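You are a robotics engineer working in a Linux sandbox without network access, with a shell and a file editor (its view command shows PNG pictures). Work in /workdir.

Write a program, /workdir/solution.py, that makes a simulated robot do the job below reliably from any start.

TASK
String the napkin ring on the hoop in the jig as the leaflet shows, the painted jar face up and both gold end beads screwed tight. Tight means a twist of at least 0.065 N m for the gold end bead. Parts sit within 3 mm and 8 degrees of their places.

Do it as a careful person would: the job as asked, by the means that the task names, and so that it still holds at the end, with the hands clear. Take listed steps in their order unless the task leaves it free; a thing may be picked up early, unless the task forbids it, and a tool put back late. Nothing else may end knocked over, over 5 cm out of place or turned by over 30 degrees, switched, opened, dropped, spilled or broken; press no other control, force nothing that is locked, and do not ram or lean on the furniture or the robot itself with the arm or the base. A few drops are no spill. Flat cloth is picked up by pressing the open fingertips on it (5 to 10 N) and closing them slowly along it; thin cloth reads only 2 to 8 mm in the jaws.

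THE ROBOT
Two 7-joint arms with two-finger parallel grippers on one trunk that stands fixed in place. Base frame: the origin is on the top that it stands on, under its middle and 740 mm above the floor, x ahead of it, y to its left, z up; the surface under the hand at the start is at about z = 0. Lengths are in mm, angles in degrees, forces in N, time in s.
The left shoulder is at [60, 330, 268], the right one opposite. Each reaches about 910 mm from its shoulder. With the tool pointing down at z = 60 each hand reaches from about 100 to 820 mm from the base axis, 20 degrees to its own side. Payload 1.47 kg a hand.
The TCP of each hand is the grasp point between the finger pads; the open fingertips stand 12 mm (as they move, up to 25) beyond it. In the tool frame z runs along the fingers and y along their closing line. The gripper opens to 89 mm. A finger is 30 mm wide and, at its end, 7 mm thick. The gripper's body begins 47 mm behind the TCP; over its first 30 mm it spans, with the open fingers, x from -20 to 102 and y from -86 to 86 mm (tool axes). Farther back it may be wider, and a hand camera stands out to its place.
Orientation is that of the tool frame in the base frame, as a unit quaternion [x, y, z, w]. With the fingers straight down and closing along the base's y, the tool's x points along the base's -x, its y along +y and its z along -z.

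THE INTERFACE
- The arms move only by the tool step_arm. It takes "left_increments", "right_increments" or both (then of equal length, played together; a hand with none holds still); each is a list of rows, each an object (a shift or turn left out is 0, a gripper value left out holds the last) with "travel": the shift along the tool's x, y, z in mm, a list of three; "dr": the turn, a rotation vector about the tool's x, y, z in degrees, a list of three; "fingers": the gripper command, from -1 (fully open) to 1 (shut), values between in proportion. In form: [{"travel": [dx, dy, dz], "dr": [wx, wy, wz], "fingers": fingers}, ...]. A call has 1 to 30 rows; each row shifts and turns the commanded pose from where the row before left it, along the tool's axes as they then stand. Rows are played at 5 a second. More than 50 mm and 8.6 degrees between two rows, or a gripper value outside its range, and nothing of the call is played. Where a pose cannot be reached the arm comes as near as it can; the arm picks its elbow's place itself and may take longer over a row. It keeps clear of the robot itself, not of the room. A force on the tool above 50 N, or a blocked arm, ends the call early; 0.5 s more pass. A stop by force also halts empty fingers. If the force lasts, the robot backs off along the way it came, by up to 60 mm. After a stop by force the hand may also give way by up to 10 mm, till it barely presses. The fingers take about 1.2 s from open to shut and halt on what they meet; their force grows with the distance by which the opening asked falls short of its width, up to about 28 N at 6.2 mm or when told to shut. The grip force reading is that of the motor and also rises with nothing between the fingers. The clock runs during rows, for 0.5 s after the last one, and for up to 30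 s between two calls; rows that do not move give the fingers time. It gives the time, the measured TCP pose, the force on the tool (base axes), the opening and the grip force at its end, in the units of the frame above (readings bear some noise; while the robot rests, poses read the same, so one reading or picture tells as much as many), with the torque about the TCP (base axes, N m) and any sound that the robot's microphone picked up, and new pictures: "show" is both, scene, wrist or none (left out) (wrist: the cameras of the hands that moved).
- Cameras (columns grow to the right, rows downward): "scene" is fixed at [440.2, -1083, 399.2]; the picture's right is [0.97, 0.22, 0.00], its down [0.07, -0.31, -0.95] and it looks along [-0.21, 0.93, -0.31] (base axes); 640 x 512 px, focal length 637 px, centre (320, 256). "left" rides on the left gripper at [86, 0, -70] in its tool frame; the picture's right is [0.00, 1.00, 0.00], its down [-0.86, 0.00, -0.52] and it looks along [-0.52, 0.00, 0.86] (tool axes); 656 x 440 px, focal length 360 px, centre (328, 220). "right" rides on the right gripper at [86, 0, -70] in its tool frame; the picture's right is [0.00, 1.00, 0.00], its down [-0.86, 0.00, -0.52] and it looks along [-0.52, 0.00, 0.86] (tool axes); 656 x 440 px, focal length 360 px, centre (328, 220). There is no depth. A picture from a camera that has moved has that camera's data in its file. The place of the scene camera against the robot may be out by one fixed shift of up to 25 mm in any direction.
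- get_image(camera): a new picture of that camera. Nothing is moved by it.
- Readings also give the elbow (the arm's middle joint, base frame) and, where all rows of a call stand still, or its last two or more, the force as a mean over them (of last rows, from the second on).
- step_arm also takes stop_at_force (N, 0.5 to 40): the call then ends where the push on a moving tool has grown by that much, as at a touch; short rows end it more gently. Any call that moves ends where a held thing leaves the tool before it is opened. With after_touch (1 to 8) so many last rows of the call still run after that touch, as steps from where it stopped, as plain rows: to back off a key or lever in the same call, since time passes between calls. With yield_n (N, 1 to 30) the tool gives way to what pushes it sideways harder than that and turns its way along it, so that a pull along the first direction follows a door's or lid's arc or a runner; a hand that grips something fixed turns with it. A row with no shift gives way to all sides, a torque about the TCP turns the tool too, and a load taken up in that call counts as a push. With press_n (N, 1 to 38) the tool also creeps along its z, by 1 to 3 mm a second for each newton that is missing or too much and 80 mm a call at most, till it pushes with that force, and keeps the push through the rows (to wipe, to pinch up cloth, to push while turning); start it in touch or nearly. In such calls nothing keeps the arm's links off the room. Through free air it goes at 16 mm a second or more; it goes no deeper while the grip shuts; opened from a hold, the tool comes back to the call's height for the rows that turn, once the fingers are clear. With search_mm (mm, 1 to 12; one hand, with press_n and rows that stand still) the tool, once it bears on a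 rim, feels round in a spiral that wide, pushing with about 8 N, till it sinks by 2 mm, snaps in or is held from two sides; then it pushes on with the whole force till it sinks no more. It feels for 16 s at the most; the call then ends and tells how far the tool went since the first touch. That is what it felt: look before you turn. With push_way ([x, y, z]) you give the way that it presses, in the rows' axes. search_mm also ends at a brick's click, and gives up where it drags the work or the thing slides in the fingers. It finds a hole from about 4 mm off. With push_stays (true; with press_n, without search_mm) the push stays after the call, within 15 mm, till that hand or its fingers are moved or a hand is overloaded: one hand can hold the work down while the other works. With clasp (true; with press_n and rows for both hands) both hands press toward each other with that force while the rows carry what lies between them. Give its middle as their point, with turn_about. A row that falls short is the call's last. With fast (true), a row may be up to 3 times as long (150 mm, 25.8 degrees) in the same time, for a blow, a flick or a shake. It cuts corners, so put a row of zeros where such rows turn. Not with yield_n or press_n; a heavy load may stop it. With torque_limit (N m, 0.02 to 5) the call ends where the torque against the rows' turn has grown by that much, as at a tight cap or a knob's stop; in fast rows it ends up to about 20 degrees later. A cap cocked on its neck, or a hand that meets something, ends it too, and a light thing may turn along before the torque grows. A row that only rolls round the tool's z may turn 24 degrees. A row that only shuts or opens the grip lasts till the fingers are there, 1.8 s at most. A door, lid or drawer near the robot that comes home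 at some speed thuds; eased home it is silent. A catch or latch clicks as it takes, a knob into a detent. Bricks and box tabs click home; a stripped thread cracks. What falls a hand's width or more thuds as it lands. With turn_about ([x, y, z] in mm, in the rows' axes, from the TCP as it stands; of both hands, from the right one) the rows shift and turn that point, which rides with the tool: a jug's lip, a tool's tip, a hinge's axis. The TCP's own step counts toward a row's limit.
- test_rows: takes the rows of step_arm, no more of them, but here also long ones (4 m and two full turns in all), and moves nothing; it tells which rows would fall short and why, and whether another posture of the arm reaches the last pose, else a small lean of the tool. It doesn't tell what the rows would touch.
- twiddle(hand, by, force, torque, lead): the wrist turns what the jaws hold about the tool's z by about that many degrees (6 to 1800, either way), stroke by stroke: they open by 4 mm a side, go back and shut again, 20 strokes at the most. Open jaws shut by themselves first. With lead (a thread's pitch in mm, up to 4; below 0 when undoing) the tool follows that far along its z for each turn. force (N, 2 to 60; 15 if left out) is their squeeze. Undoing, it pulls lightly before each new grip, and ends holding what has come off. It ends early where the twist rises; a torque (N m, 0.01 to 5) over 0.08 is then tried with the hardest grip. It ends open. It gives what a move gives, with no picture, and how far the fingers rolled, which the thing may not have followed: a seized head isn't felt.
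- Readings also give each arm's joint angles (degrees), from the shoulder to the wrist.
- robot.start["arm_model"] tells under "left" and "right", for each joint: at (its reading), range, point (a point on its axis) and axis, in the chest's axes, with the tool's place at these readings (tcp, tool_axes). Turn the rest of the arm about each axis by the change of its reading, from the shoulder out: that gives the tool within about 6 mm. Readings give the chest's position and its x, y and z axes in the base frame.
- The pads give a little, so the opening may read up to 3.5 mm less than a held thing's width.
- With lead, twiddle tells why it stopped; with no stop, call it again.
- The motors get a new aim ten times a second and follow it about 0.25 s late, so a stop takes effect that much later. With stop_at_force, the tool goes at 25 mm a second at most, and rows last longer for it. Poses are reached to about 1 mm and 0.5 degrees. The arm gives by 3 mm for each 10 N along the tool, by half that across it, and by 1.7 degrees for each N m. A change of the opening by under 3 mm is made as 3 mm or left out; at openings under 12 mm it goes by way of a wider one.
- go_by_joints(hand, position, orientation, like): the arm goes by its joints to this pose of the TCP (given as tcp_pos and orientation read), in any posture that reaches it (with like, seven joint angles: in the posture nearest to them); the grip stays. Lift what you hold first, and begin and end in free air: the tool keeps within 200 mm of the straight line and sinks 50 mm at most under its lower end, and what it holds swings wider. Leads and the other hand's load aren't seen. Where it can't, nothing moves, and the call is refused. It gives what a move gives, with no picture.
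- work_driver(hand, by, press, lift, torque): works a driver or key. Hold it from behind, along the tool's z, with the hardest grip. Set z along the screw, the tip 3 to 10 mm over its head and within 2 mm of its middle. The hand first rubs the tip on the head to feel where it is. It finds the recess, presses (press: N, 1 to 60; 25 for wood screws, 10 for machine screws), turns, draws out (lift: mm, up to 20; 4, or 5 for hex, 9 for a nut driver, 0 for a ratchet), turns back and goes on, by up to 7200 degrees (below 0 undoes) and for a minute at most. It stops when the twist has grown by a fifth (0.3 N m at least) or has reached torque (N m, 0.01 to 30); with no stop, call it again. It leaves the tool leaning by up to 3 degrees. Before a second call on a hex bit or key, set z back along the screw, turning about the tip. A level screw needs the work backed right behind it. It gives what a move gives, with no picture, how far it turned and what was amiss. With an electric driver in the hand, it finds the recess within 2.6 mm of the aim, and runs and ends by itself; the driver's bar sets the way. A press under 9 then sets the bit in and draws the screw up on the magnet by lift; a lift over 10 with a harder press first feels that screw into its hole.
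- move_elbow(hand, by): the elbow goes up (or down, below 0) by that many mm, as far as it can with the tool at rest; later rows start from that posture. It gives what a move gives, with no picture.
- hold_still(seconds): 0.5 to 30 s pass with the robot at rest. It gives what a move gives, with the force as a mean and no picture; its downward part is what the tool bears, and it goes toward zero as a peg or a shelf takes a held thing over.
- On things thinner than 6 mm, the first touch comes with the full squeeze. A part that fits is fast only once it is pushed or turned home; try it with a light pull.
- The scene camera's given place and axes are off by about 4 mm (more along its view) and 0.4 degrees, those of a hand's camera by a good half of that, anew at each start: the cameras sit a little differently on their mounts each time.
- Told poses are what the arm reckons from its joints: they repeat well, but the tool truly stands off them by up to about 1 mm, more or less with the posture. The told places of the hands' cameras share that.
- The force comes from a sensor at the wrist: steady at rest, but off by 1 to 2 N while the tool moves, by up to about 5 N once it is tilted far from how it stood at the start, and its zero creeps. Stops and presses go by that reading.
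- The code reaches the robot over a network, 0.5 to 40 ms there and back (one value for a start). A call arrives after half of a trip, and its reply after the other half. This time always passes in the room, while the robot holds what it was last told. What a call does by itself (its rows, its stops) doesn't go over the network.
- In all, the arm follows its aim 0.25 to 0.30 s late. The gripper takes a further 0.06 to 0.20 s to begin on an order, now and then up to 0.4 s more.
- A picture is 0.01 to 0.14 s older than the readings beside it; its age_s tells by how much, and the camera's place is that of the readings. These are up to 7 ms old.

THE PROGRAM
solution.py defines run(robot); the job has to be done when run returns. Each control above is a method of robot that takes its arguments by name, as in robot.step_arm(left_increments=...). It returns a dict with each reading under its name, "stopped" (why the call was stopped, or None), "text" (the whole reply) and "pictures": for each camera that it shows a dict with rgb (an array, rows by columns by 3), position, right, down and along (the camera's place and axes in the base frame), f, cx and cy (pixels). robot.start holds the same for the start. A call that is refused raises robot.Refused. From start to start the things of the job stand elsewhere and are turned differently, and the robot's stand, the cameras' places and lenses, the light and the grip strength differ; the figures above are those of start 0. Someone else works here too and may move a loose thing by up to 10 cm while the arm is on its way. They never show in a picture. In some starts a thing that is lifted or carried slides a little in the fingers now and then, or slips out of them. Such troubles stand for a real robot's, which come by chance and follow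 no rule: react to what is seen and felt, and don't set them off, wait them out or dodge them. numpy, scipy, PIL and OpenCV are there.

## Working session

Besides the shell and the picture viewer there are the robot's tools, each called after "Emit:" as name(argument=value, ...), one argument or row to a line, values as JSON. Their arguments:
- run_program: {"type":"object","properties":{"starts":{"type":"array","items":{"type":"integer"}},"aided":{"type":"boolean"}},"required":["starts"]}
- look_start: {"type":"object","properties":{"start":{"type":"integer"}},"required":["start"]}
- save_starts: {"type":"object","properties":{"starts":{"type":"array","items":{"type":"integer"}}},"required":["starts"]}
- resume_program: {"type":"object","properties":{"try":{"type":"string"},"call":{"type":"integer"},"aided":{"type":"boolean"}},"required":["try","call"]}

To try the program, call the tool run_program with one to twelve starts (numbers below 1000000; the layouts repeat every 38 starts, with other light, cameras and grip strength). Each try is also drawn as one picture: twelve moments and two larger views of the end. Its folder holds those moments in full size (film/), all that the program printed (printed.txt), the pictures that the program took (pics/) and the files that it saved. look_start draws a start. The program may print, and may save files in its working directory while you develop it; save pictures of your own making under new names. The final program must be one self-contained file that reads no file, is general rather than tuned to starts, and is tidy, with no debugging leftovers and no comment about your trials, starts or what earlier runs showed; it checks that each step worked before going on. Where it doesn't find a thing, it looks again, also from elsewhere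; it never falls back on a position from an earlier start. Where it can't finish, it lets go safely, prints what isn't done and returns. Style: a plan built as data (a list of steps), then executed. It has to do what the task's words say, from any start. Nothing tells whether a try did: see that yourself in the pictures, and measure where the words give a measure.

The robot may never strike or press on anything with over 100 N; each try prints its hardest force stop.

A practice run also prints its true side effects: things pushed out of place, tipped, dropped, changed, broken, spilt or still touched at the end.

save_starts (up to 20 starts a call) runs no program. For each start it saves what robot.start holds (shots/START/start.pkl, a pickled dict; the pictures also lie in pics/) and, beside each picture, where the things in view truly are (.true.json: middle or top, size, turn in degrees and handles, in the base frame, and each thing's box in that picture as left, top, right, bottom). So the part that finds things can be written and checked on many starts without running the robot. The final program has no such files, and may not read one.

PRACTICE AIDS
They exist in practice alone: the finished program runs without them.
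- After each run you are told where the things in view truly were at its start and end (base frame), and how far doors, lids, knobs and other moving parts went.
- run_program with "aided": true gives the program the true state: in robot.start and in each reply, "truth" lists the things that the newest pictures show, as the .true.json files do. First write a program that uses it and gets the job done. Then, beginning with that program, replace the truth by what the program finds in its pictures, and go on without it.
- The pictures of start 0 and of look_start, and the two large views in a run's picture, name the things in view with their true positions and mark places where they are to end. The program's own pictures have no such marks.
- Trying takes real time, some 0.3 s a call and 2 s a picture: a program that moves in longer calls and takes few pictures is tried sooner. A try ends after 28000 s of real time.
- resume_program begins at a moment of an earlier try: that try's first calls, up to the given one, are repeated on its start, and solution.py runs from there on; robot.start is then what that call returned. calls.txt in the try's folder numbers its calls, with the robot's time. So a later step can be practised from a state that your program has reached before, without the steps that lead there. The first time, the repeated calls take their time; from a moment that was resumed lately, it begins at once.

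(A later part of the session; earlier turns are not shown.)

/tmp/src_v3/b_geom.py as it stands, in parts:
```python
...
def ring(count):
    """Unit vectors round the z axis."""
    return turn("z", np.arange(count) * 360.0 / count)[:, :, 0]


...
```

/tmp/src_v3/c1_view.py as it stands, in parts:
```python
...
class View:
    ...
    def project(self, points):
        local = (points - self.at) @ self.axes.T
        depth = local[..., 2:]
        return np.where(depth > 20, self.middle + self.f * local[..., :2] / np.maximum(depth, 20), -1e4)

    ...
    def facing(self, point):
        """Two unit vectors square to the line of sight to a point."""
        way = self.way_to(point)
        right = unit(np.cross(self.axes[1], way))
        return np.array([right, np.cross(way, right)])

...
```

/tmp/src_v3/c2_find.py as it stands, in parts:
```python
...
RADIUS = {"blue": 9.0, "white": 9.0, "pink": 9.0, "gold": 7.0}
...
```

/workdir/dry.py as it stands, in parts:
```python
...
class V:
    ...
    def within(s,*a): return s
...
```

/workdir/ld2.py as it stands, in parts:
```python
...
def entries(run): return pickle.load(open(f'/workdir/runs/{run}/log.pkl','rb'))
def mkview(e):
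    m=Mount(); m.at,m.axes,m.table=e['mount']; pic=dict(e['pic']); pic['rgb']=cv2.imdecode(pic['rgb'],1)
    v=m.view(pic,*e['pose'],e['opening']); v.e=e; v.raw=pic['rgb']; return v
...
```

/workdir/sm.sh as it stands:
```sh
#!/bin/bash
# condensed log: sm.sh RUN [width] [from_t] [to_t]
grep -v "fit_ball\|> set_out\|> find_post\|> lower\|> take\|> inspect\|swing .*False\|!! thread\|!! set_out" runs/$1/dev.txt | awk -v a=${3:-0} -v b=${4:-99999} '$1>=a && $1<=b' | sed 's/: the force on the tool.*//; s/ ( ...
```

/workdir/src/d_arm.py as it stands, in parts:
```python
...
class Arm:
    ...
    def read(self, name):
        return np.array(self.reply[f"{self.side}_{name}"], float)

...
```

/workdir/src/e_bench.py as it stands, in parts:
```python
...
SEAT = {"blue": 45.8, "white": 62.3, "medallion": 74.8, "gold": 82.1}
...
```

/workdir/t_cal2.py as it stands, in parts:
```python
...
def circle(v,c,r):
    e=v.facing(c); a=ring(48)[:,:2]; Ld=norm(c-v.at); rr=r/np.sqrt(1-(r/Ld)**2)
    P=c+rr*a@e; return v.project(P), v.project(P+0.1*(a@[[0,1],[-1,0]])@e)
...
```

```bash
cd /workdir && grep -n "Hold(blue\|short by\|!! take" runs/029_start68/dev.txt | grep -v "set_out" | sed 's/step_arm None//; s/out of reach, approached as far as the arm can//' | cut -c1-170; cat t_c.py | head -50; cat src/x4.py
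```

```text
71:  252 #164    > take  Hold(blue[ 161.9 -307.4    8. ] tilt 0 az -180 left y-180/l-25 at[10.5  0.  20.8] then -25.0 RESTAGE)
76:  289 #184        ##  ["left hand : row 4 (row 4: the arm would meet the robot's body; short by 6.0 mm and 0.0 degrees)"]
77:  289 #185        ##  ["left hand : row 1 (row 1: the arm would meet the robot's body; short by 5.0 mm and 0.0 degrees)"]
78:  289 #185     !! take the hand was held up (None)
92:  306 #196    > take  Hold(blue[ 162.3 -307.6    8. ] tilt 0 az -180 right y-30/l70 at[-10.5   0.   20.8] then 70.0 RESTAGE)
96:  342 #216        ##  ["right hand : row 5 (row 5: the arm would meet the robot's body; short by 5.0 mm and 0.0 degrees)"]
97:  342 #217        ##  ["right hand : row 1 (row 1: the arm would meet the robot's body; short by 5.0 mm and 0.0 degrees)"]
98:  342 #217     !! take the hand was held up (None)
112:  360 #231    > take  Hold(blue[ 162.  -307.4    8. ] tilt 0 az -180 left y-180/l-25 at[10.5  0.  20.8] then -25.0 RESTAGE)
116:  392 #249        ##  ["left hand : row 4 (row 4: the arm would meet the robot's body; short by 9.0 mm and 0.0 degrees)"]
117:  393 #250        ##  ["left hand : row 1 (row 1: the arm would meet the robot's body; short by 6.0 mm and 0.0 degrees)"]
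118:  393 #250     !! take the hand was held up (None)
132:  416 #264    > take  Hold(blue[ 162.5 -307.8    8. ] tilt 0 az -180 left y-150/l-25 at[10.5  0.  20.8] then -25.0 RESTAGE)
135:  433 #273        ##  ["left hand : row 4 (row 4: the arm would meet the robot's body; short by 10.0 mm and 0.0 degrees)"]
136:  433 #274        ##  ["left hand : row 1 (row 1: the arm would meet the robot's body; short by 7.0 mm and 0.0 degrees)"]
137:  433 #274     !! take the hand was held up (None)
151:  447 #283    > take  Hold(blue[ 162.6 -307.9    8. ] tilt 0 az -180 right y-30/l70 at[-10.5   0.   20.8] then 70.0 RESTAGE)
154:  478 #300        ##  ["right hand : row 5 (row 5: the arm would meet the robot's body; short by 5.0 mm and 0.0 degrees)"]
155:  479 #301        ##  ["right hand : row 1 (row 1: the arm would meet the robot's body; short by 5.0 mm and 0.0 degrees)"]
156:  479 #301     !! take the hand was held up (None)
170:  496 #315    > take  Hold(blue[ 161.5 -307.     8. ] tilt 0 az -180 right y-150/l-25 at[10.5  0.  20.8] then -25.0 RESTAGE)
173:  506 #321        ##  ["right hand : row 4 (row 4: the arm would meet the robot's body; short by 9.0 mm and 0.0 degrees)"]
174:  507 #322        ##  ["right hand : row 1 (row 1: the arm would meet the robot's body; short by 6.0 mm and 0.0 degrees)"]
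175:  507 #322     !! take the hand was held up (None)
189:  528 #337    > take  Hold(blue[ 161.6 -307.3    8. ] tilt 0 az -180 left y-180/l-25 at[10.5  0.  20.8] then -25.0 RESTAGE)
193:  568 #360        ##  ["left hand : row 4 (row 4: the arm would meet the robot's body; short by 10.0 mm and 0.0 degrees)"]
194:  568 #361        ##  ["left hand : row 1 (row 1: the arm would meet the robot's body; short by 7.0 mm and 0.0 degrees)"]
195:  568 #361     !! take the hand was held up (None)
209:  586 #372    > take  Hold(blue[ 162.3 -307.6    8. ] tilt 0 az -180 left y-150/l-25 at[10.5  0.  20.8] then -25.0 RESTAGE)
212:  605 #382        ##  ["left hand : row 4 (row 4: the arm would meet the robot's body; short by 10.0 mm and 0.0 degrees)"]
213:  605 #383        ##  ["left hand : row 1 (row 1: the arm would meet the robot's body; short by 6.0 mm and 0.0 degrees)"]
214:  605 #383     !! take the hand was held up (None)
229:  622 #394    > take  Hold(blue[ 162.3 -307.6    8. ] tilt 0 az -180 right y-30/l70 at[-10.5   0.   20.8] then 70.0 RESTAGE)
234:  656 #413        ##  ["right hand : row 5 (row 5: the arm would meet the robot's body; short by 5.0 mm and 0.0 degrees)"]
235:  657 #414        ##  ["right hand : row 1 (row 1: the arm would meet the robot's body; short by 5.0 mm and 0.0 degrees)"]
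236:  657 #414     !! take the hand was held up (None)
250:  674 #427    > take  Hold(blue[ 161.9 -307.3    8. ] tilt 0 az -180 right y-150/l-25 at[10.5  0.  20.8] then -25.0 RESTAGE)
253:  686 #435        ##  ["right hand : row 4 (row 4: the arm would meet the robot's body; short by 10.0 mm and 0.0 degrees)"]
254:  687 #436        ##  ["right hand : row 1 (row 1: the arm would meet the robot's body; short by 7.0 mm and 0.0 degrees)"]
255:  687 #436     !! take the hand was held up (None)
269:  704 #450    > take  Hold(blue[ 161.6 -307.1    8. ] tilt 0 az -180 left y-180/l-25 at[10.5  0.  20.8] then -25.0 RESTAGE)
274:  744 #472        ##  ["left hand : row 4 (row 4: the arm would meet the robot's body; short by 9.0 mm and 0.0 degrees)"]
275:  745 #473        ##  ["left hand : row 1 (row 1: the arm would meet the robot's body; short by 5.0 mm and 0.0 degrees)"]
276:  745 #473     !! take the hand was held up (None)
291:  764 #485    > take  Hold(blue[ 162.3 -307.4    8. ] tilt 0 az -180 left y-150/l-25 at[10.5  0.  20.8] then -25.0 RESTAGE)
294:  785 #496        ##  ["left hand : row 4 (row 4: the arm would meet the robot's body; short by 9.0 mm and 0.0 degrees)"]
295:  785 #497        ##  ["left hand : row 1 (row 1: the arm would meet the robot's body; short by 5.0 mm and 0.0 degrees)"]
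296:  785 #497     !! take the hand was held up (None)
exec(open("ld2.py").read())
import re,collections
D=[]
for run in ('024_start3','024_start4'):
    out,st=pickle.load(open(f'runs/{run}/b.pkl','rb'))
    for d in out:
        m=re.search(r'row (\d) \(row \d: (.*?); short by ([\d.]+) mm',d['text'])
        d['row'],d['why'],d['r']=(int(m[1]),m[2],float(m[3])) if m else (0,'',0); d['st']=st; D.append(d)
if __name__=='__main__':
  print(collections.Counter((d['row'],d['why']) for d in D))
  for key in sorted({(d['side'],d['c'][1]) for d in D}):
    print(key,' cells: z27/z85/z140(/open)  columns: yaw rel 0(camera inward?)..315')
    for az in sorted({d['az'] for d in D if (d['side'],d['c'][1])==key}):
        s=''
        for yaw in range(0,360,45):
            s+='/'.join(('%.0f'%d['r']+{'m':'','y':'b'}.get(d['why'][-1:],'?') if d['row']==2 else '-') for d in D if (d['side'],d['c'][1],d['az'],d['yaw'])==key+(az,yaw)).ljust(19 if yaw%90==0 else 15)
        print('%4d '%az,s)

import time,pickle,re
def rows_to(pose,poses):
    p,R=pose; rows=[]
    for q,S in poses:
        rows.append({'travel':((q-p)@R).tolist(),'dr':Rotation.from_matrix(R.T@S).as_rotvec(degrees=True).tolist()}); p,R=q,S
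    return rows
def run(robot):
    j=Job(robot); j.get_ready(); j.survey(); L,Rt=j.arms; out=[]
    mode=int(j.jig.at[0]>400)
    jobs=[(L,(60,-330),range(0,121,30)),(Rt,(60,-330),range(-30,121,30)),(L,(0,0),range(-90,91,30))] if mode else [(Rt,(60,330),range(-120,1,30)),(L,(60,330),range(-120,31,30)),(Rt,(0,0),range(-90,91,30))]
    for arm,c,azs in jobs:
        for az in azs:
            u=turn('z',az)[:,0]; c3=np.r_[c,0.]
            for yaw in range(0,360,45):
                R=tool_axes(az+yaw); p=c3+u*(260 if c[0] else 190)+140*UP
                try: arm.go(p,R,30)
                except Trouble as e: continue
                for w,z in ((30,27),(30,85),(30,140),(OPEN,85)):
                    if w>50 and yaw%90: continue
                    arm.fingers(w); a=p*[1,1,0]+z*UP
                    r=robot.test_rows(**{arm.side+'_increments':rows_to(arm.aim,[(a,R),(c3+z*UP,R)])})
                    out.append(dict(side=arm.side,c=c3+z*UP,az=az,yaw=yaw,u=u,R=R,w=w,q=arm.joints(),oq=arm.other.joints(),text=r['text']))
    pickle.dump((out,robot.start),open('b.pkl','wb')); print(len(out))
```

```bash
cd /workdir && ./sm.sh 029_start42 210 1009 1075 | head -40; cat t_e.py
```

```text
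 1009 #639 = fit_medallion (v108 v109) [220.74 35.46 74.8 0. 0. 90.63] (2 2 0.10 1 0.30 1) .. -> ([220.48 35.95 74.87 1.91 -0.1 90.83] 0.72) TRUE jar medal [220, 35, 73] y-89 t0
 1009 #639 < find_post -> [220.16 70.82 81.] 
 1010 #641 = spot_ball (v110) gold [0.2 -0. 21.5] (8 0 0) -> ([2.9 0. 21.5] 0.75) 
 1014 #643 = feel left [219.52 71.91 99.6] -> True p[219.4 71.5 106.1] F[1. 0.3 1.4] Mz0.010 w12.7 row10
 1019 #646 = feel left [218.87 73.03 99.6] -> True p[218.8 72.6 106.1] F[1.1 0. 1.] Mz0.010 w12.7 row10
 1023 #649 = feel left [220.17 70.78 99.6] -> True p[220.1 70.5 106.2] F[0.9 0.9 1.1] Mz0.000 w12.7 row9
 1028 #652 = feel left [220.65 72.56 99.6] -> True p[220.6 72.1 106.3] F[0.9 0.4 1.4] Mz0.010 w12.7 row10
 1032 #655 = feel left [218.4 71.26 99.6] -> True p[218.7 71.2 106.1] F[1.5 0.3 1.3] Mz0.000 w12.7 row10
 1034 #656 !! lower the gold part doesn't go down the post
 1034 #657 > put_down 
 1036 #658 ## go_by_joints stopped (left hand): the held thing left the tool; the commanded pose is now the measured one ['stopped (left hand): the held thing left the tool; the commanded pose is now the measur
 1036 #658 !! put_down the arm was held up (stopped (left hand): the held thing left the tool; the commanded pose is now the measured one)
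 1039 #660 > capped gold 1
 1043 #665 = spot_ball (v111 v112) gold [220.16 70.82 82.1] (2 2 1) -> ([219.56 67.92 83.9] 0.84) 
 1047 #667 = feel left [220.15 69.44 101.9] -> True p[220.1 69.4 110.3] F[0.7 0.5 1.6] Mz0.010 w24.8 row10
 1048 #668 !! capped the fingers touched the hoop
 1048 #668 > capped gold 1
 1051 #672 = spot_ball (v113 v114) gold [220.16 70.82 82.1] (2 2 1) -> ([219.46 69.22 82.7] 0.81) 
 1055 #674 = feel left [220.15 70.01 101.9] -> True p[220.2 69.7 110.3] F[0.8 0.6 2.1] Mz0.000 w24.8 row10
 1056 #675 !! capped the fingers touched the hoop
 1056 #675 > capped gold 1
 1059 #679 = spot_ball (v115 v116) gold [220.16 70.82 82.1] (2 2 1) -> ([219.66 68.72 83.5] 0.82) 
 1063 #681 = feel left [220.29 69.74 101.9] -> True p[220.9 69.7 110.3] F[0.6 0.4 1.6] Mz0.010 w24.8 row10
 1064 #682 !! capped the fingers touched the hoop
 1064 #682 > capped gold 1
 1067 #686 = spot_ball (v117 v118) gold [220.16 70.82 82.1] (2 2 1) -> ([219.66 68.92 83.3] 0.84) 
 1071 #688 = feel left [220.21 69.72 101.9] -> True p[220.6 69.7 110.2] F[0.4 0.3 2.] Mz0.000 w24.8 row10
 1072 #689 !! capped the fingers touched the hoop
 1072 #689 > capped gold 1
 1075 #693 = spot_ball (v119 v120) gold [220.16 70.82 82.1] (2 2 1) -> ([219.66 69.22 82.9] 0.80) 
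exec(open("ld2.py").read())
import sys
E=entries(sys.argv[1]); idx=[int(a) for a in sys.argv[2:]]
ims=[]
for i in idx:
    e=E[i]; im=cv2.imdecode(e['pic']['rgb'],1)[:,:,::-1].copy()
    cv2.putText(im,f"v{i} t{e['t']:.0f} w{e['opening']}",(5,20),0,0.6,(0,0,255),2); ims.append(im)
while len(ims)%2: ims.append(ims[0]*0)
cv2.imwrite('v/e.png',np.vstack([np.hstack(ims[i:i+2]) for i in range(0,len(ims),2)]))
```

```bash
cd /workdir && python t_e.py 029_start42 102 107 108 110 111 112; ./sm.sh 029_start42 200 0 420 | grep -v "DEVIATED\|spot_ball\|find_hole" | head -50
```

```text
 0 #0 > get_ready 
 17 #12 > survey 
 80 #66 < survey -> None medallion[129. -144. 13.] yaw 128.0 | blue[294. 318. 22.] | blue[254. 256. 22.] | blue[186. 20. 7.] | blue[248. -6. 15.] | blue[248. 68. 15.] | white[344. 210. 15.] | white[24
 119 #85 ## REFUSED right [52. -23. 24. 150. 38. 49. 82.] -> [42. -48. 35. 177. 59. 34. 126.] [171. -62. 121.] w 88.8 it found no way there; nothing moved
 119 #85 ## NOWAY there is no clear way for the arm right [52. -23. 24. 150. 38. 49. 82.] -> [42. -48. 35. 177. 59. 34. 126.] [171. -62. 121.] y80/l-24
 182 #124 < inspect -> True gold[188.5 34. 5.4] TRUE gold end [188, 34, 6] y-131 t0
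 197 #131 = feel left [177.73 34.47 27.2] -> False p[177.8 34.9 26.7] F[0.2 -0.4 0.2] Mz0.010 w25.2 
 203 #134 !! take the fingers didn't close on the gold part
 206 #137 < inspect -> False gold[189.2 34.5 5.4] TRUE brass hoo [220, 35, 46] y-90 t0
 264 #177 < inspect -> True gold[321.8 -60.2 5.4] TRUE gold end [321, -61, 6] y-154 t0
 264 #177 > survey 
 319 #223 < survey -> None medallion[135. -141. 24.] yaw 126.0 | blue[294. 318. 22.] | blue[256. 256. 22.] | blue[248. -6. 15.] | blue[248. 70. 15.] | blue[120. 276. 22.] | white[344. 210. 15.] | whit
 371 #247 ## REFUSED right [29. -4. 38. 170. 88. -34. 139.] -> [21. 10. 68. 169. 79. -44. 165.] [259. -84. 74.] w 88.8 it found no way there; nothing moved
 371 #247 ## NOWAY there is no clear way for the arm right [29. -4. 38. 170. 88. -34. 139.] -> [21. 10. 68. 169. 79. -44. 165.] [259. -84. 74.] y20/l-37
 405 #269 < inspect -> True gold[321.3 -60.9 5.4] TRUE gold end [321, -61, 6] y-154 t0
```

View /workdir/v/e.png

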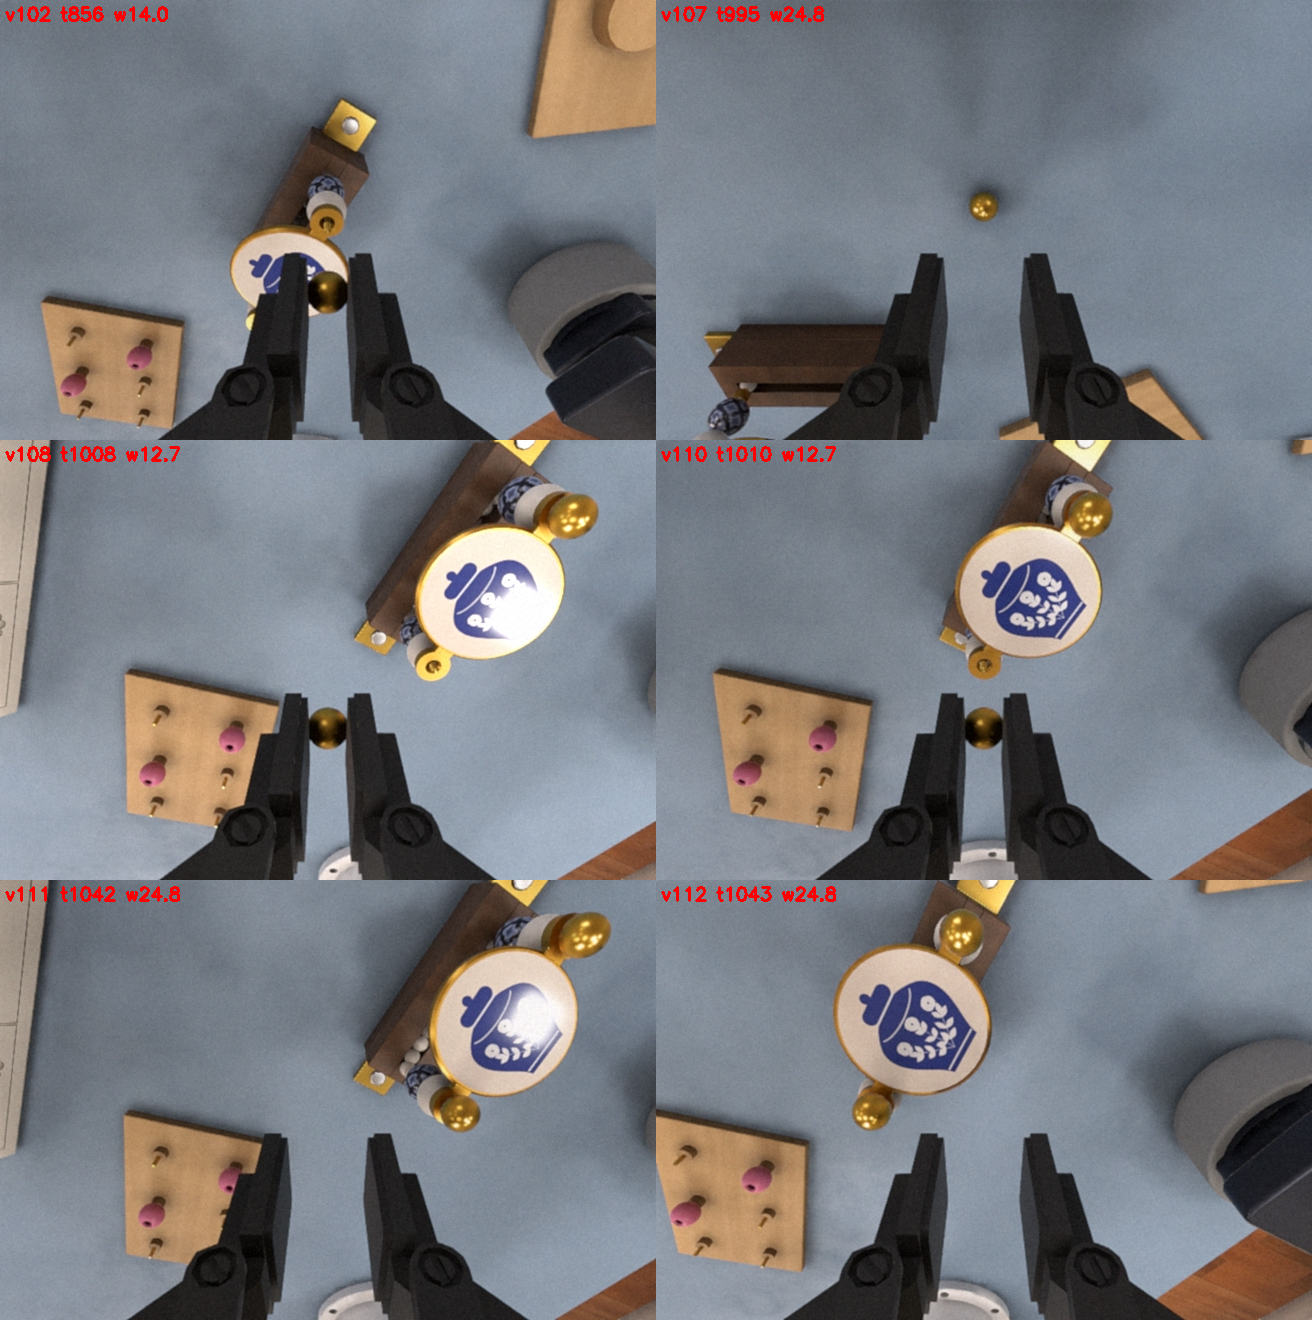

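```bash
cd /workdir && grep -n "slid\|left the tool" runs/029_start63/dev.txt | cut -c1-120; grep -v "DEVIATED\|find_hole" runs/029_start63/dev.txt | awk '$1>=880 && $1<=1090' | sed 's/  */ /g' | cut -c1-190 | head -70
```

```text
221:  736 #460   !! thread the white bead has slid in the fingers
223:  747 #466      ## go_by_joints stopped (left hand): the held thing left the tool; the commanded pose is now the mea
224:  747 #466   !! put_down the arm was held up (stopped (left hand): the held thing left the tool; the commanded pose 
 892 #555 = feel left [353.75 167.86 18.6 ] -> True p[354.3 167.9 26.7] F[-0.6 0.2 -0.1] Mz0.010 w16.0 stopped in row 28 (left hand): the force on the tool changed by as much as was asked; t
 895 #557 > thread white 1
 895 #557 > set_out white (1)
 895 #557 > inspect white[354. 168. 8.] yaw -150.0
 900 #561 = spot_ball (v88) white [354. 168. 15.] (15 15 11) -> ([357. 170. 7.] 1.88) 
 900 #561 = spot_ball (v88) white [357. 170. 7.] (6 6 4) -> ([357.1 170.1 6.3] 1.92) 
 906 #566 = spot_ball (v88 v89) white [354. 168. 15.] (15 15 11) -> ([354.7 168.3 8.6] 1.92) 
 906 #566 = spot_ball (v88 v89) white [354.7 168.3 8.6] (6 6 4) -> ([354.7 168.3 8.6] 1.95) 
 906 #566 = fit_ball (v88 v89) white [354.7 168.3 8.6] (1 1 1) -> ([354.82 168.24 8.09] 1.00) 
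 906 #566 = fit_ball (v88 v89) white [354.82 168.24 8. ] (1 1 0.02) -> ([354.83 168.24 8. ] 1.00) 
 906 #566 < inspect -> True white[354.8 168.2 8. ] tilt 0 az -180 yaw -150.0 TRUE white bea [355, 168, 8] y8 t180
 906 #566 < set_out -> (Hold(white[354.8 168.2 8. ] tilt 0 az -180 yaw -150.0 left y-180/l0 at[ 0. 0. 19.1] then 0.0 direct)) 
 906 #566 > take Hold(white[354.8 168.2 8. ] tilt 0 az -180 yaw -150.0 left y-180/l0 at[ 0. 0. 19.1] then 0.0 direct)
 911 #569 = spot_ball (v90) white [354.83 168.24 8. ] (6 6 0) -> ([354.83 168.24 8. ] 2.01) 
 911 #569 = fit_ball (v90) white [354.83 168.24 8. ] (1 1 0.10) -> ([355.04 168.31 8.01] 1.00) 
 917 #571 = feel left [355.04 168.31 27.15] -> False p[355.2 168.6 27.3] F[-0.6 0.5 -0.3] Mz0.000 w30.4 
 920 #573 < take -> None p[354.8 168.5 85.9] F[-0.4 0.2 -0.6] Mz0.000 w17.2 at[-0.16 0. 19.19]
 920 #573 > find_post left y140/l0 white 1
 931 #581 = spot_post (v91 v92) [ 212.61 -254.69 81. ] 64 -> ([ 212.51 -254.99 81. ] 0.80) 
 931 #581 < find_post -> [ 212.51 -254.99 81. ] 
 932 #583 = spot_ball (v93) white [-0.16 0. 19.19] (8 0 0) -> ([-2.16 0. 19.19] 0.69) 
 932 #583 = fit_ball (v93) white [-2.16 0. 19.19] (1 0.30 0.10) -> ([-2.14 0.01 19.2 ] 0.35) 
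 932 #583 > lower [ 212.51 -254.99 81. ] [-1.15 0. 19.2 ]
 943 #586 = feel left [ 213.4 -255.73 77.5 ] -> True p[ 213.1 -256. 80. ] F[-0.7 0.1 0.6] Mz0.010 w16.0 stopped in row 14 (left hand): the force on the tool changed by as much as was asked; 
 946 #588 > threaded white 1
 949 #592 = spot_ball (v94 v95) white [ 212.51 -254.99 62.3 ] (4 4 6) -> ([ 214.21 -256.09 64.8 ] 1.49) 
 949 #592 < threaded -> True TRUE white bea [213, -255, 63] y-17 t180 TRUE brass hoo [237, -280, 46] y-45 t0
 949 #592 > mount 
 949 #592 > set_out medallion (0)
 949 #592 > inspect_medallion medallion[ 339. -399. 24.] yaw 128.0
 953 #597 = fit_medallion (v96 v97) [ 339. -397.5 24. 0. 0. 128. ] (3 3 4 5 5 8) .. -> ([ 339.15 -397.61 24.93 4.22 1.4 128.21] 0.84) TRUE jar medal [339, -398, 22] y-52 t0
 953 #597 < inspect_medallion -> True 
 953 #597 > take Hold(medallion[ 339.1 -397.6 24.9] yaw 128.2 right y128/l0 at[ 0. 0. 14.4] then 0.0 RESTAGE)
 986 #617 = fit_medallion (v98) [ 339.15 -397.61 24.93 0. 0. 128.21] (2 2 0.50 2 2 3) (0) -> ([ 339.48 -397.76 24.65 -0.27 0.13 128.38] 0.83) TRUE jar medal [339, -398, 22] y-52 t0
 992 #619 = feel right [ 339.48 -397.76 39.03] -> False p[ 339.6 -397.9 39.7] F[-0.2 0.5 -0.4] Mz0.040 w74.0 
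 996 #621 < take -> None p[ 339.5 -398.2 97.6] F[-0.2 0.5 -0.5] Mz0.020 w57.6 at[-0.19 0. 15.25]
 996 #621 > put_down 
 1015 #628 = feel right [335.81 168. 13.25] -> True p[335.9 168.5 22.8] F[-0.3 0.4 0. ] Mz0.030 w56.8 stopped in row 26 (right hand): the force on the tool changed by as much as was asked; t
 1019 #630 > inspect_medallion medallion[336. 168. 4.2] yaw 180.0
 1031 #639 = fit_medallion (v99 v100) [337.5 169.5 4. 0. 0. 10. ] (3 3 4 5 5 8) .. -> ([337.24 168.34 5.12 0.55 -0.15 10. ] 0.84) TRUE jar medal [337, 168, 2] y-170 t0
 1031 #639 < inspect_medallion -> True 
 1031 #639 < set_out -> (Hold(medallion[337.2 168.3 5.1] yaw 10.0 left y-170/l0 at[ 0. 0. 17.1] then 0.0 direct)) 
 1031 #639 > take Hold(medallion[337.2 168.3 5.1] yaw 10.0 left y-170/l0 at[ 0. 0. 17.1] then 0.0 direct)
 1054 #654 = fit_medallion (v101) [337.24 168.34 5.12 0. 0. 10. ] (2 2 0.50 2 2 3) (0) -> ([337.38 168. 4.71 -0.42 -0.74 9.93] 0.87) TRUE jar medal [337, 168, 2] y-170 t0
 1060 #656 = feel left [337.38 168. 21.77] -> False p[337.6 167.9 21.9] F[-0.9 0. -0.1] Mz0.010 w73.6 
 1064 #658 < take -> None p[337.1 168. 80.2] F[-0.4 0.4 -0.4] Mz0.000 w57.6 at[-0.29 -0. 17.39]
 1064 #658 > find_post left y134/l0 medallion 0
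 1075 #667 = spot_post (v102 v103) [ 262.44 -304.26 81. ] 72 -> ([ 261.24 -304.61 81. ] 0.67) 
 1075 #667 < find_post -> [ 261.24 -304.61 81. ] 
 1075 #667 > find_post left y134/l0 medallion 1
 1078 #671 = spot_post (v104 v105) [ 212.51 -254.99 81. ] 72 -> ([ 211.66 -254.69 81. ] 0.68) 
 1078 #671 < find_post -> [ 211.66 -254.69 81. ] 
 1079 #673 = fit_medallion (v106) [ 235.96 -279.58 121.91 0. 0. -45.65] (3 3 3 1 6 4) .. -> ([ 236.76 -280.37 123.5 0.13 -1.04 -45.63] 0.70) TRUE jar medal [236, -279, 119] y134 t0
 1080 #674 = swing left y135/l-1 -> False y135/l-1 p[ 236.4 -279.9 139. ] F[-0.7 0.2 -0.3] Mz0.020 w57.6 
 1080 #674 > lower [ 236.45 -279.65 81. ] [ 0.83 -0.01 15.8 ]
 1086 #676 = feel left [ 236.09 -279.28 86.61] -> True p[ 236.2 -279.8 92.8] F[-0.4 0.3 1. ] Mz0.010 w57.6 stopped in row 20 (left hand): the force on the tool changed by as much as was aske
 1089 #678 > on_hoop 
```

```bash
cd /workdir && for r in runs/029* runs/022* runs/020*; do echo == $r; grep -A2 "(8 0 0)" $r/dev.txt | grep -v "^--" | sed 's/  */ /g; s/\[ /[/g' | awk '/spot_ball/{s=$0} /fit_ball/{print $1,$5,$6,$7,$8,$9,"=>",$(NF-3),$(NF-2),$(NF-1),$NF}' | tr '\n' '|' ; echo; done; grep -h "< take" runs/029*/dev.txt | sed 's/.* w\([0-9.]*\) .*/\1/' | sort -n | uniq -c | tr '\n' ' '
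```

```text
== runs/029_start41
392 (v42) blue [0.06 0. 19.2 => 0.01 19.2 ] 0.29)|519 (v53) blue [0.17 0. 19.31] => ([0.2 -0.04 19.31] 0.29)|620 (v64) white [-1.53 0. 19.19] => 0.01 19.2 ] 0.33)|674 (v72) white [0.36 0. 19.6 => -0.03 19.6 ] 0.42)|777 (v88) gold [-1.91 0. 21.7 => ([-1.65 0. 21.71] 0.46)|935 (v96) gold [-0.86 0. 21.5 => ([-0.9 -0.02 21.51] 0.42)|
== runs/029_start42
550 (v62) blue [0.11 0. 19.31] => ([0.04 -0.07 19.31] 0.31)|607 (v70) blue [-0.49 0. 19.4 => ([-0.27 -0.03 19.41] 0.42)|668 (v78) white [-0.61 0. 19.2 => -0.06 19.2 ] 0.46)|724 (v86) white [-0.49 0. 19.1 => -0.05 19.1 ] 0.33)|856 (v102) gold [1. 0. 21.6] => ([1.06 -0.17 21.61] 0.44)|1010 (v110) gold [2.9 0. 21.5] => -0.02 21.5 ] 0.25)|
== runs/029_start49
484 (v57) blue [-0.01 0. 18.5 => ([-0.2 -0. 18.5] 0.38)|572 (v65) blue [-0.71 0. 19. => ([-0.7 -0.02 19.01] 0.44)|676 (v76) white [-0.08 0. 18.99] => ([-0.2 -0.02 18.99] 0.31)|729 (v84) white [-0.54 0. 19.59] => ([-0.45 -0.02 19.59] 0.50)|985 (v111) gold [-0.82 0. 21.6 => ([-0.77 -0.08 21.61] 0.46)|1393 (v136) gold [1.18 0. 22.1 => ([1.57 -0.02 22.11] 0.42)|
== runs/029_start50
446 (v44) blue [0.87 0. 18.9 => 0. 18.9 ] 0.35)|514 (v52) blue [0.5 0. 18.51] => 0. 18.5 ] 0.38)|586 (v60) white [-0.07 0. 18.4 => ([-0.4 0. 18.39] 0.46)|642 (v68) white [0.67 0. 19.8 => ([0.45 -0.04 19.79] 0.48)|838 (v86) gold [0.2 0. 21.71] => ([0.32 0.06 21.71] 0.42)|993 (v94) gold [0.57 0. 21.3 => -0.04 21.3 ] 0.52)|
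== runs/029_start56
523 (v47) blue [0.84 0. 18.7 => -0.03 18.7 ] 0.35)|876 (v79) blue [-0.23 0. 19.4 => 0.01 19.4 ] 0.38)|937 (v87) white [0.11 0. 18.89] => ([-0.1 -0.02 18.89] 0.38)|984 (v95) white [0.24 0. 19.09] => ([0.24 -0.03 19.09] 0.35)|1194 (v119) gold [0.23 0. 21.3 => -0.03 21.3 ] 0.48)|1444 (v135) gold [0.4 0. 21.6] => ([0.72 -0.01 21.61] 0.46)|
== runs/029_start63
474 (v45) blue [0.53 0. 19.2 => 0. 19.2 ] 0.46)|532 (v53) blue [0.08 0. 19. => ([0.07 -0.03 19.01] 0.46)|621 (v61) white [-0.14 0. 19. => ([-0.29 -0.01 18.99] 0.33)|736 (v72) white [-2.01 0. 19.09] => ([-2.1 -0. 19.09] 0.42)|932 (v93) white [-2.16 0. 19.19] => 0.01 19.2 ] 0.35)|1216 (v120) gold [0.18 0. 22. => -0.07 22. ] 0.44)|1474 (v136) gold [-0.33 0. 21.1 => ([-0.59 -0. 21.11] 0.52)|
== runs/029_start68

== runs/029_start71
397 (v42) blue [0.82 0. 18.9 => ([0.75 -0.01 18.91] 0.48)|541 (v62) blue [0.18 0. 19.2 => ([0.25 -0.01 19.21] 0.48)|597 (v70) white [-0.1 0. 19.5] => -0.02 19.5 ] 0.40)|662 (v78) white [-0.28 0. 19.6 => 0.02 19.6 ] 0.44)|830 (v102) gold [-0.68 0. 21.91] => ([-0.55 -0.01 21.91] 0.50)|1069 (v118) gold [0.08 0. 22.11] => ([0.22 0.02 22.11] 0.42)|
== runs/022_start41

== runs/022_start42
299 (v42) blue [0.58 0. 18.7 => -0.07 18.7 ] 0.25)|362 (v50) blue [-0.56 0. 18.91] => -0.01 18.9 ] 0.27)|424 (v58) white [-0.51 0. 19. => ([-0.31 -0.02 18.99] 0.44)|
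== runs/022_start49
578 (v68) blue [0.52 0. 19.1 => -0.04 19.1 ] 0.33)|
== runs/022_start53
196 (v33) blue [-0.12 0. 19.1 => ([-0.14 -0.06 19.11] 0.42)|297 (v44) blue [1.12 0. 19.1 => ([0.52 -0.04 19.09] 0.42)|358 (v52) white [0.12 0. 18.7 => -0.07 18.7 ] 0.40)|417 (v60) white [-0.03 0. 18.8 => -0. 18.8 ] 0.40)|521 (v76) gold [-0.89 0. 21.5 => ([-1.25 -0. 21.49] 0.44)|678 (v84) gold [-0.45 0. 21.61] => 0. 21.6 ] 0.44)|792 (v98) gold [-1.25 0. 21.71] => ([-0.48 -0.02 21.71] 0.42)|965 (v129) gold [-0.21 0. 22.1 => 0.02 22.1 ] 0.48)|
== runs/022_start56
549 (v75) blue [-0.24 0. 19.3 => ([-0.03 0.02 19.31] 0.42)|768 (v109) blue [0.23 0. 18.7 => ([-0.11 -0.03 18.71] 0.44)|825 (v117) white [0.18 0. 18.99] => ([-0.29 -0.02 18.99] 0.35)|875 (v125) white [0.29 0. 19.29] => -0.05 19.3 ] 0.40)|1014 (v149) gold [-0.35 0. 21.6 => ([-0.18 -0. 21.61] 0.52)|1760 (v243) gold [0.59 0. 21.6 => 0.04 21.6 ] 0.40)|
== runs/022_start58
200 (v33) blue [-0.29 0. 19.5 => ([-0.08 -0.03 19.51] 0.48)|641 (v90) blue [-0. 0. 19.3] => ([0.4 0. 19.31] 0.46)|701 (v98) white [0.01 0. 18.99] => ([-0.19 -0.01 18.99] 0.40)|757 (v106) white [-0.26 0. 19.19] => ([-0.29 -0.04 19.19] 0.44)|891 (v130) gold [-0.15 0. 21.41] => ([0.17 -0.07 21.42] 0.50)|1076 (v146) gold [-0.01 0. 22.1 => 0.07 22.1 ] 0.46)|
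== runs/022_start65
345 (v45) blue [1.16 0. 18.7 => 0.01 18.7 ] 0.38)|417 (v53) blue [0.1 0. 19.11] => ([0.47 0.01 19.11] 0.40)|483 (v62) white [-0.68 0. 19.4 => 0.03 19.4 ] 0.48)|608 (v87) white [-0.06 0. 19. => 0.01 19. ] 0.48)|758 (v111) gold [-0.02 0. 21.7 => 0.03 21.7 ] 0.33)|965 (v127) gold [0.24 0. 21.9 => 0.03 21.9 ] 0.40)|
== runs/022_start68

== runs/020_start0
192 (v37) blue [1.46 0. 20.1 => 0.06 20.1 ] 0.38)|320 (v52) blue [0.05 0. 19.1 => -0.04 19.1 ] 0.46)|384 (v60) white [-0.12 0. 18.69] => ([0.12 0.02 18.69] 0.50)|456 (v68) white [0.26 0. 19.19] => -0.03 19.2 ] 0.40)|559 (v84) gold [-0.11 0. 21.6 => 0.06 21.6 ] 0.48)|714 (v92) gold [0.44 0. 21.9 => ([0.45 -0.01 21.91] 0.52)|
== runs/020_start14
287 (v49) blue [0.83 0. 19.5 => ([-0.1 0.04 19.49] 0.33)|342 (v57) blue [-0.82 0. 18.9 => ([-0.44 -0. 18.91] 0.25)|405 (v65) white [0.42 0. 18.8 => ([-0.2 -0. 18.79] 0.42)|459 (v73) white [0.07 0. 19.59] => ([-0.19 0.03 19.59] 0.44)|568 (v89) gold [0.15 0. 21.3 => ([0.14 0.05 21.31] 0.40)|714 (v97) gold [-0.28 0. 21.2 => 0.02 21.2 ] 0.33)|
== runs/020_start2
157 (v33) blue [0.86 0. 18.61] => -0.02 18.6 ] 0.42)|217 (v41) blue [0.02 0. 19.11] => ([0.23 0. 19.11] 0.27)|276 (v49) white [0.08 0. 18.9 => 0.02 18.9 ] 0.44)|334 (v57) white [0.07 0. 18.9 => -0.07 18.9 ] 0.44)|426 (v73) gold [0.97 0. 21.81] => ([0.68 0. 21.81] 0.50)|569 (v81) gold [0.94 0. 21.9 => ([1.04 -0.01 21.91] 0.40)|
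      5 12.7       3 12.9       5 13.6       1 13.7       3 13.9       6 14.0       3 16.0       4 16.1       7 16.4       3 16.7       4 16.8      11 17.1       6 17.2       3 17.6       3 57.5       2 57.6       4 57.7 
```

```bash
cd /workdir && cat > t_l.py <<'EOF'
exec(open("ld2.py").read())
import re
ims=[]
for run in sys.argv[1:]:
    L=open(f'runs/{run}/dev.txt').read().split('\n'); E=entries(run); row=[]
    for i,l in enumerate(L):
        m=re.search(r'spot_ball \(v(\d+)\) (\w+) \[(.*?)\] \(8 0 0\)',l)
        if m:
            n,kind,at=int(m[1]),m[2],np.array(m[3].split(),float); e=E[n]; v=mkview(e); w=v.within(*e['pose'])
            x=np.array(re.search(r'-> \(\[(.*?)\]',L[i+1])[1].split(),float)
            f=next((k for k in L[i:i+6] if '= feel' in k),None); z=float(re.search(r'p\[(.*?)\]',f)[1].split()[2]) if f else np.nan
            uv=w.project(at); c=uv.round().astype(int); im=cv2.resize(v.raw[c[1]-40:c[1]+40,c[0]-40:c[0]+40,::-1],None,fx=2.5,fy=2.5,interpolation=cv2.INTER_CUBIC)
            im=np.uint8(255*(im/255.)**0.7)
            for q in (w.project(at+RADIUS[kind]*ring(24)[:,:2]@w.facing(at))-c+40)*2.5: cv2.circle(im,tuple(q.round().astype(int)),1,(0,0,255),-1)
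            cv2.putText(im,f"v{n} w{e['opening']} dx{x[0]-at[0]:.1f}",(2,14),0,0.45,(0,255,0),1); cv2.putText(im,f"z{at[2]:.1f} dz{z-SEAT[kind]-at[2]:.1f}",(2,194),0,0.45,(0,255,0),1); row.append(im)
    if row: ims.append(np.hstack((row+[row[0]*0]*7)[:7]))
cv2.imwrite('v/e.png',np.vstack(ims))
EOF
python t_l.py 029_start41 029_start42 029_start49 029_start63 029_start71 029_start50 029_start56
```

```text
(no output)
```

View /workdir/v/e.png

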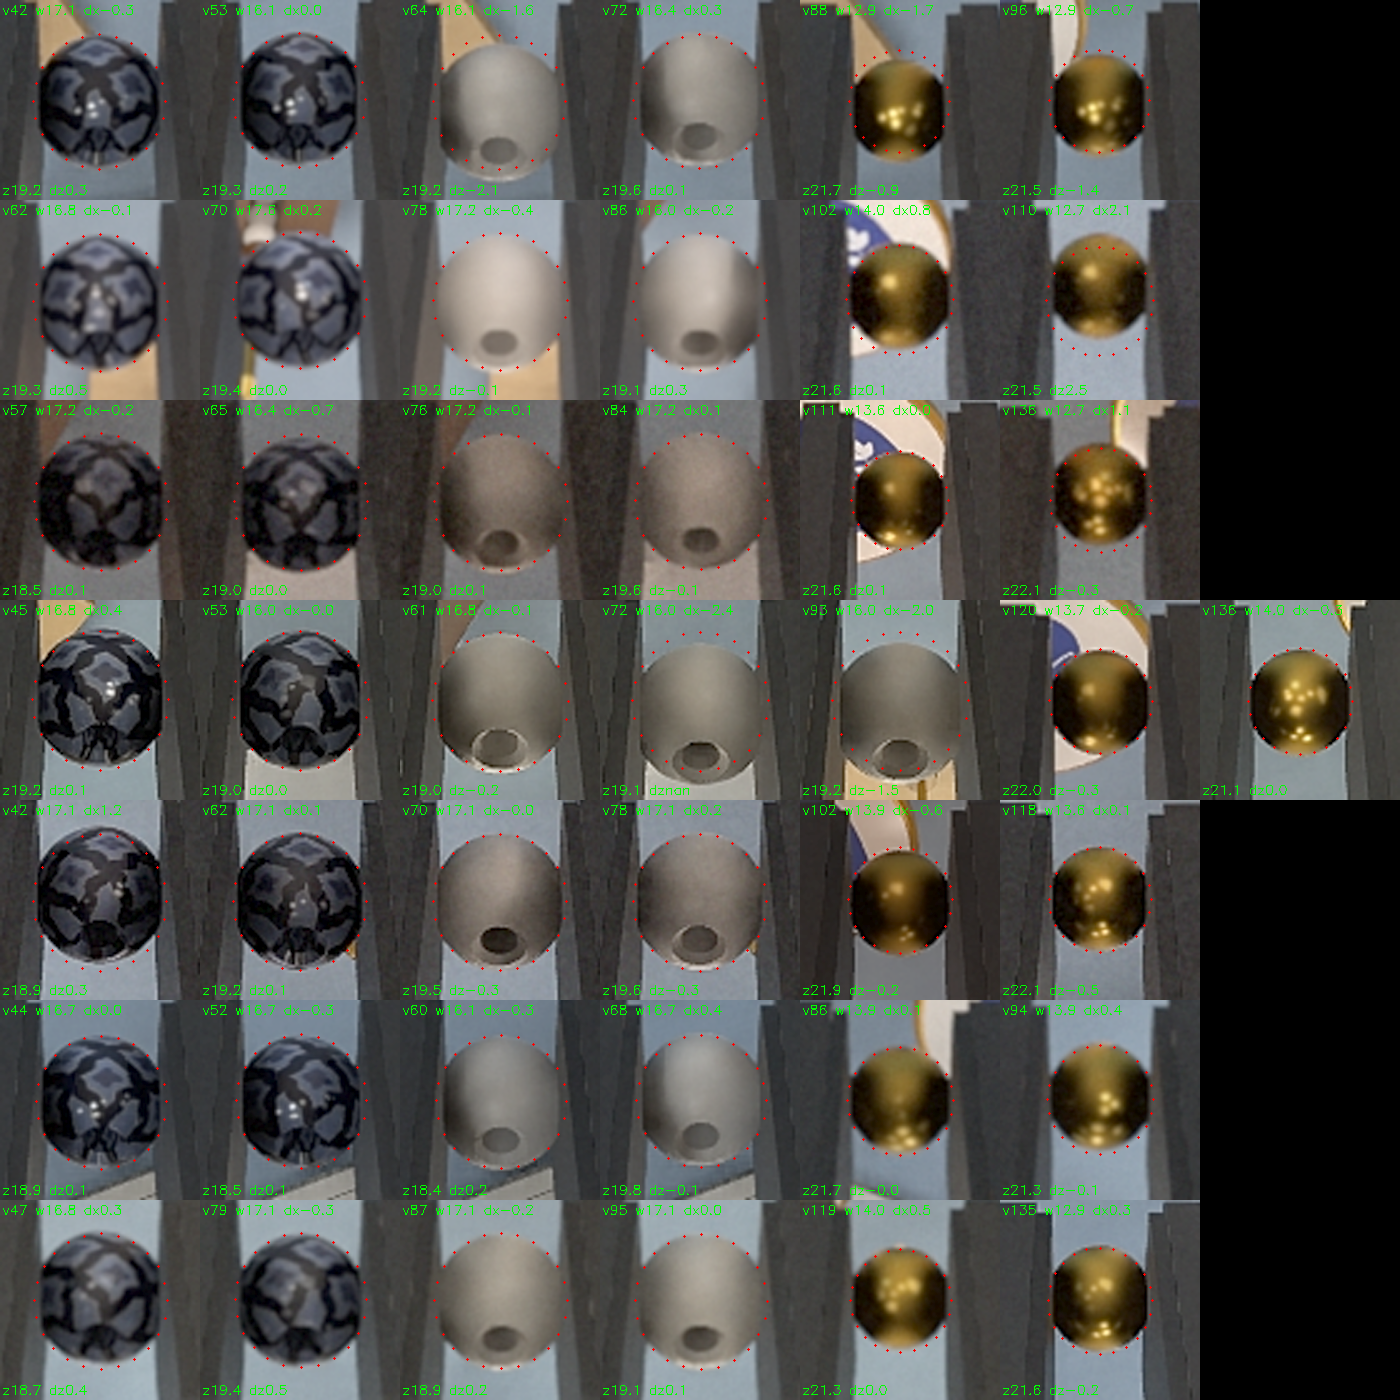

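```bash
cd /workdir && grep -v "DEVIATED\|find_hole\|fit_ball" runs/029_start63/dev.txt | awk '$1>=630 && $1<=895' | sed 's/  */ /g' | cut -c1-170 | grep -v spot_ball | head -60; sed -n '455,470p' runs/029_start63/calls.txt | cut -c1-200; python t_l.py 022_start42 022_start53 022_start56 022_start58 022_start65 020_start0 020_start14
```

```text
 633 #396 = feel left [ 262.63 -304.34 77.29] -> True p[ 262.6 -304.8 81.1] F[-0.8 0.2 0.5] Mz0.000 w16.4 stopped in row 13 (left hand): the force on the tool changed by 
 636 #398 > threaded white 0
 638 #402 < threaded -> True TRUE white bea [263, -304, 63] y50 t1 TRUE brass hoo [237, -280, 46] y-45 t0
 638 #402 > thread white 1
 638 #402 > set_out white (1)
 638 #402 > inspect white[ 124. -206. 7.]
 663 #418 < inspect -> True white[ 125.2 -203.5 8. ] tilt 0 az -180 TRUE white bea [125, -204, 8] y-45 t0
 663 #418 > take Hold(white[ 125.2 -203.5 8. ] tilt 0 az -180 left y-45/l-12 at[10.5 0. 20.8] then -12.0 RESTAGE)
 674 #423 = feel left [ 129.64 -208.05 30.58] -> False p[ 130.3 -207.5 30.5] F[-0.8 0.4 -0.3] Mz0.020 w30.4 
 678 #425 < take -> None p[ 124.5 -202.2 87.8] F[-0.5 0.5 -0.4] Mz0.010 w17.6 at[10.47 -0. 20.67]
 678 #425 > put_down 
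 696 #433 = feel left [359.94 168. 21.4 ] -> True p[359. 168.2 28.9] F[-0.8 0.3 0.1] Mz0.000 w16.0 stopped in row 27 (left hand): the force on the tool changed by as much
 700 #435 > inspect white[354. 168. 8.] yaw 180.0
 709 #442 < inspect -> True white[350.2 168.2 8. ] tilt 0 az -180 yaw 180.0 TRUE white bea [350, 168, 8] y-23 t0
 709 #442 < set_out -> (Hold(white[350.2 168.2 8. ] tilt 0 az -180 yaw 180.0 left y-180/l0 at[ 0. 0. 19.1] then 0.0 direct)) 
 709 #442 > take Hold(white[350.2 168.2 8. ] tilt 0 az -180 yaw 180.0 left y-180/l0 at[ 0. 0. 19.1] then 0.0 direct)
 720 #447 = feel left [350.39 167.98 27.15] -> False p[350.2 168.1 27.1] F[-0.5 0.1 -0.2] Mz0.010 w30.0 
 724 #449 < take -> None p[350.1 167.7 85.8] F[-0.5 0.6 0.2] Mz0.010 w16.0 at[ 0.29 0. 19.09]
 724 #449 > find_post left y-160/l0 white 1
 735 #458 = spot_post (v70 v71) [ 211.81 -255.24 81. ] 64 -> ([ 212.61 -254.69 81. ] 0.81) 
 735 #458 < find_post -> [ 212.61 -254.69 81. ] 
 736 #460 !! thread the white bead has slid in the fingers
 737 #461 > put_down 
 747 #466 ## go_by_joints stopped (left hand): the held thing left the tool; the commanded pose is now the measured one ['heard: thud', 'stopped (left hand): the held thi
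 747 #466 !! put_down the arm was held up (stopped (left hand): the held thing left the tool; the commanded pose is now the measured one)
 749 #468 > thread white 1
 749 #468 > set_out white (1)
 749 #468 > survey 
 797 #511 < survey -> None medallion[ 339. -399. 24.] yaw 128.0 | blue[30. 56. 22.] | white[236. 276. 7.] | white[ 246. -414. 22.] | white[ 240. -396. 22.] | white[238. 2
 797 #511 > inspect white[236. 276. 7.]
 825 #521 < inspect -> True white[235.3 274. 8. ] tilt 0 az -180 TRUE white bea [236, 274, 8] y152 t180
 825 #521 < set_out -> (Hold(white[235.3 274. 8. ] tilt 0 az -180 left y-165/l0 at[ 0. 0. 19.1] then 0.0 direct)) 
 825 #521 > take Hold(white[235.3 274. 8. ] tilt 0 az -180 left y-165/l0 at[ 0. 0. 19.1] then 0.0 direct)
 868 #545 = feel left [236.2 273.79 27.15] -> False p[236.5 273.8 27.6] F[-0.7 0.2 -0.4] Mz0.000 w29.6 
 872 #547 < take -> None p[236.6 274.1 85.8] F[-0.7 0.3 -0.2] Mz0.000 w17.6 at[-0.29 -0. 19.6 ]
 872 #547 > find_post left y-160/l0 white 1
 874 #548 ## REFUSED left [ 84. -29. -54. 153. 111. -16. -50.] -> [ 78. -32. -52. 147. 80. 11. -1.] [485. 109. 264.] w 16.0 it found no way there; nothing moved
 874 #548 ## REFUSED left [ 84. -29. -54. 153. 111. -16. -50.] -> [ 82. -21. -33. 136. 84. 9. -39.] [437. -43. 346.] w 16.0 it found no way there; nothing moved
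 874 #548 ## REFUSED left [ 84. -29. -54. 153. 111. -16. -50.] -> [ 81. -23. -36. 146. 86. -3. -8.] [451. 48. 260.] w 16.0 it found no way there; nothing moved
 874 #548 !! find_post the robot refuses the way
 874 #548 !! thread the robot refuses the way
 876 #549 > put_down 
 876 #549 ## REFUSED left [ 84. -29. -54. 153. 111. -16. -50.] -> [ 67. -23. -37. 154. 74. 1. -73.] [463. 141. 199.] w 16.0 it found no way there; nothing moved
 892 #555 = feel left [353.75 167.86 18.6 ] -> True p[354.3 167.9 26.7] F[-0.6 0.2 -0.1] Mz0.010 w16.0 stopped in row 28 (left hand): the force on the tool changed by as 
 895 #557 > thread white 1
 895 #557 > set_out white (1)
 895 #557 > inspect white[354. 168. 8.] yaw -150.0
455 734.0 s step_arm
456 734.0 s get_image
457 735.2 s step_arm
458 735.3 s get_image
459 736.2 s step_arm
460 736.2 s get_image
461 737.3 s step_arm
462 739.5 s go_by_joints
463 741.0 s go_by_joints
464 743.0 s go_by_joints
465 745.1 s go_by_joints
466 746.9 s go_by_joints
467 747.9 s step_arm
468 749.4 s step_arm
469 751.2 s step_arm
470 752.5 s go_by_joints
```

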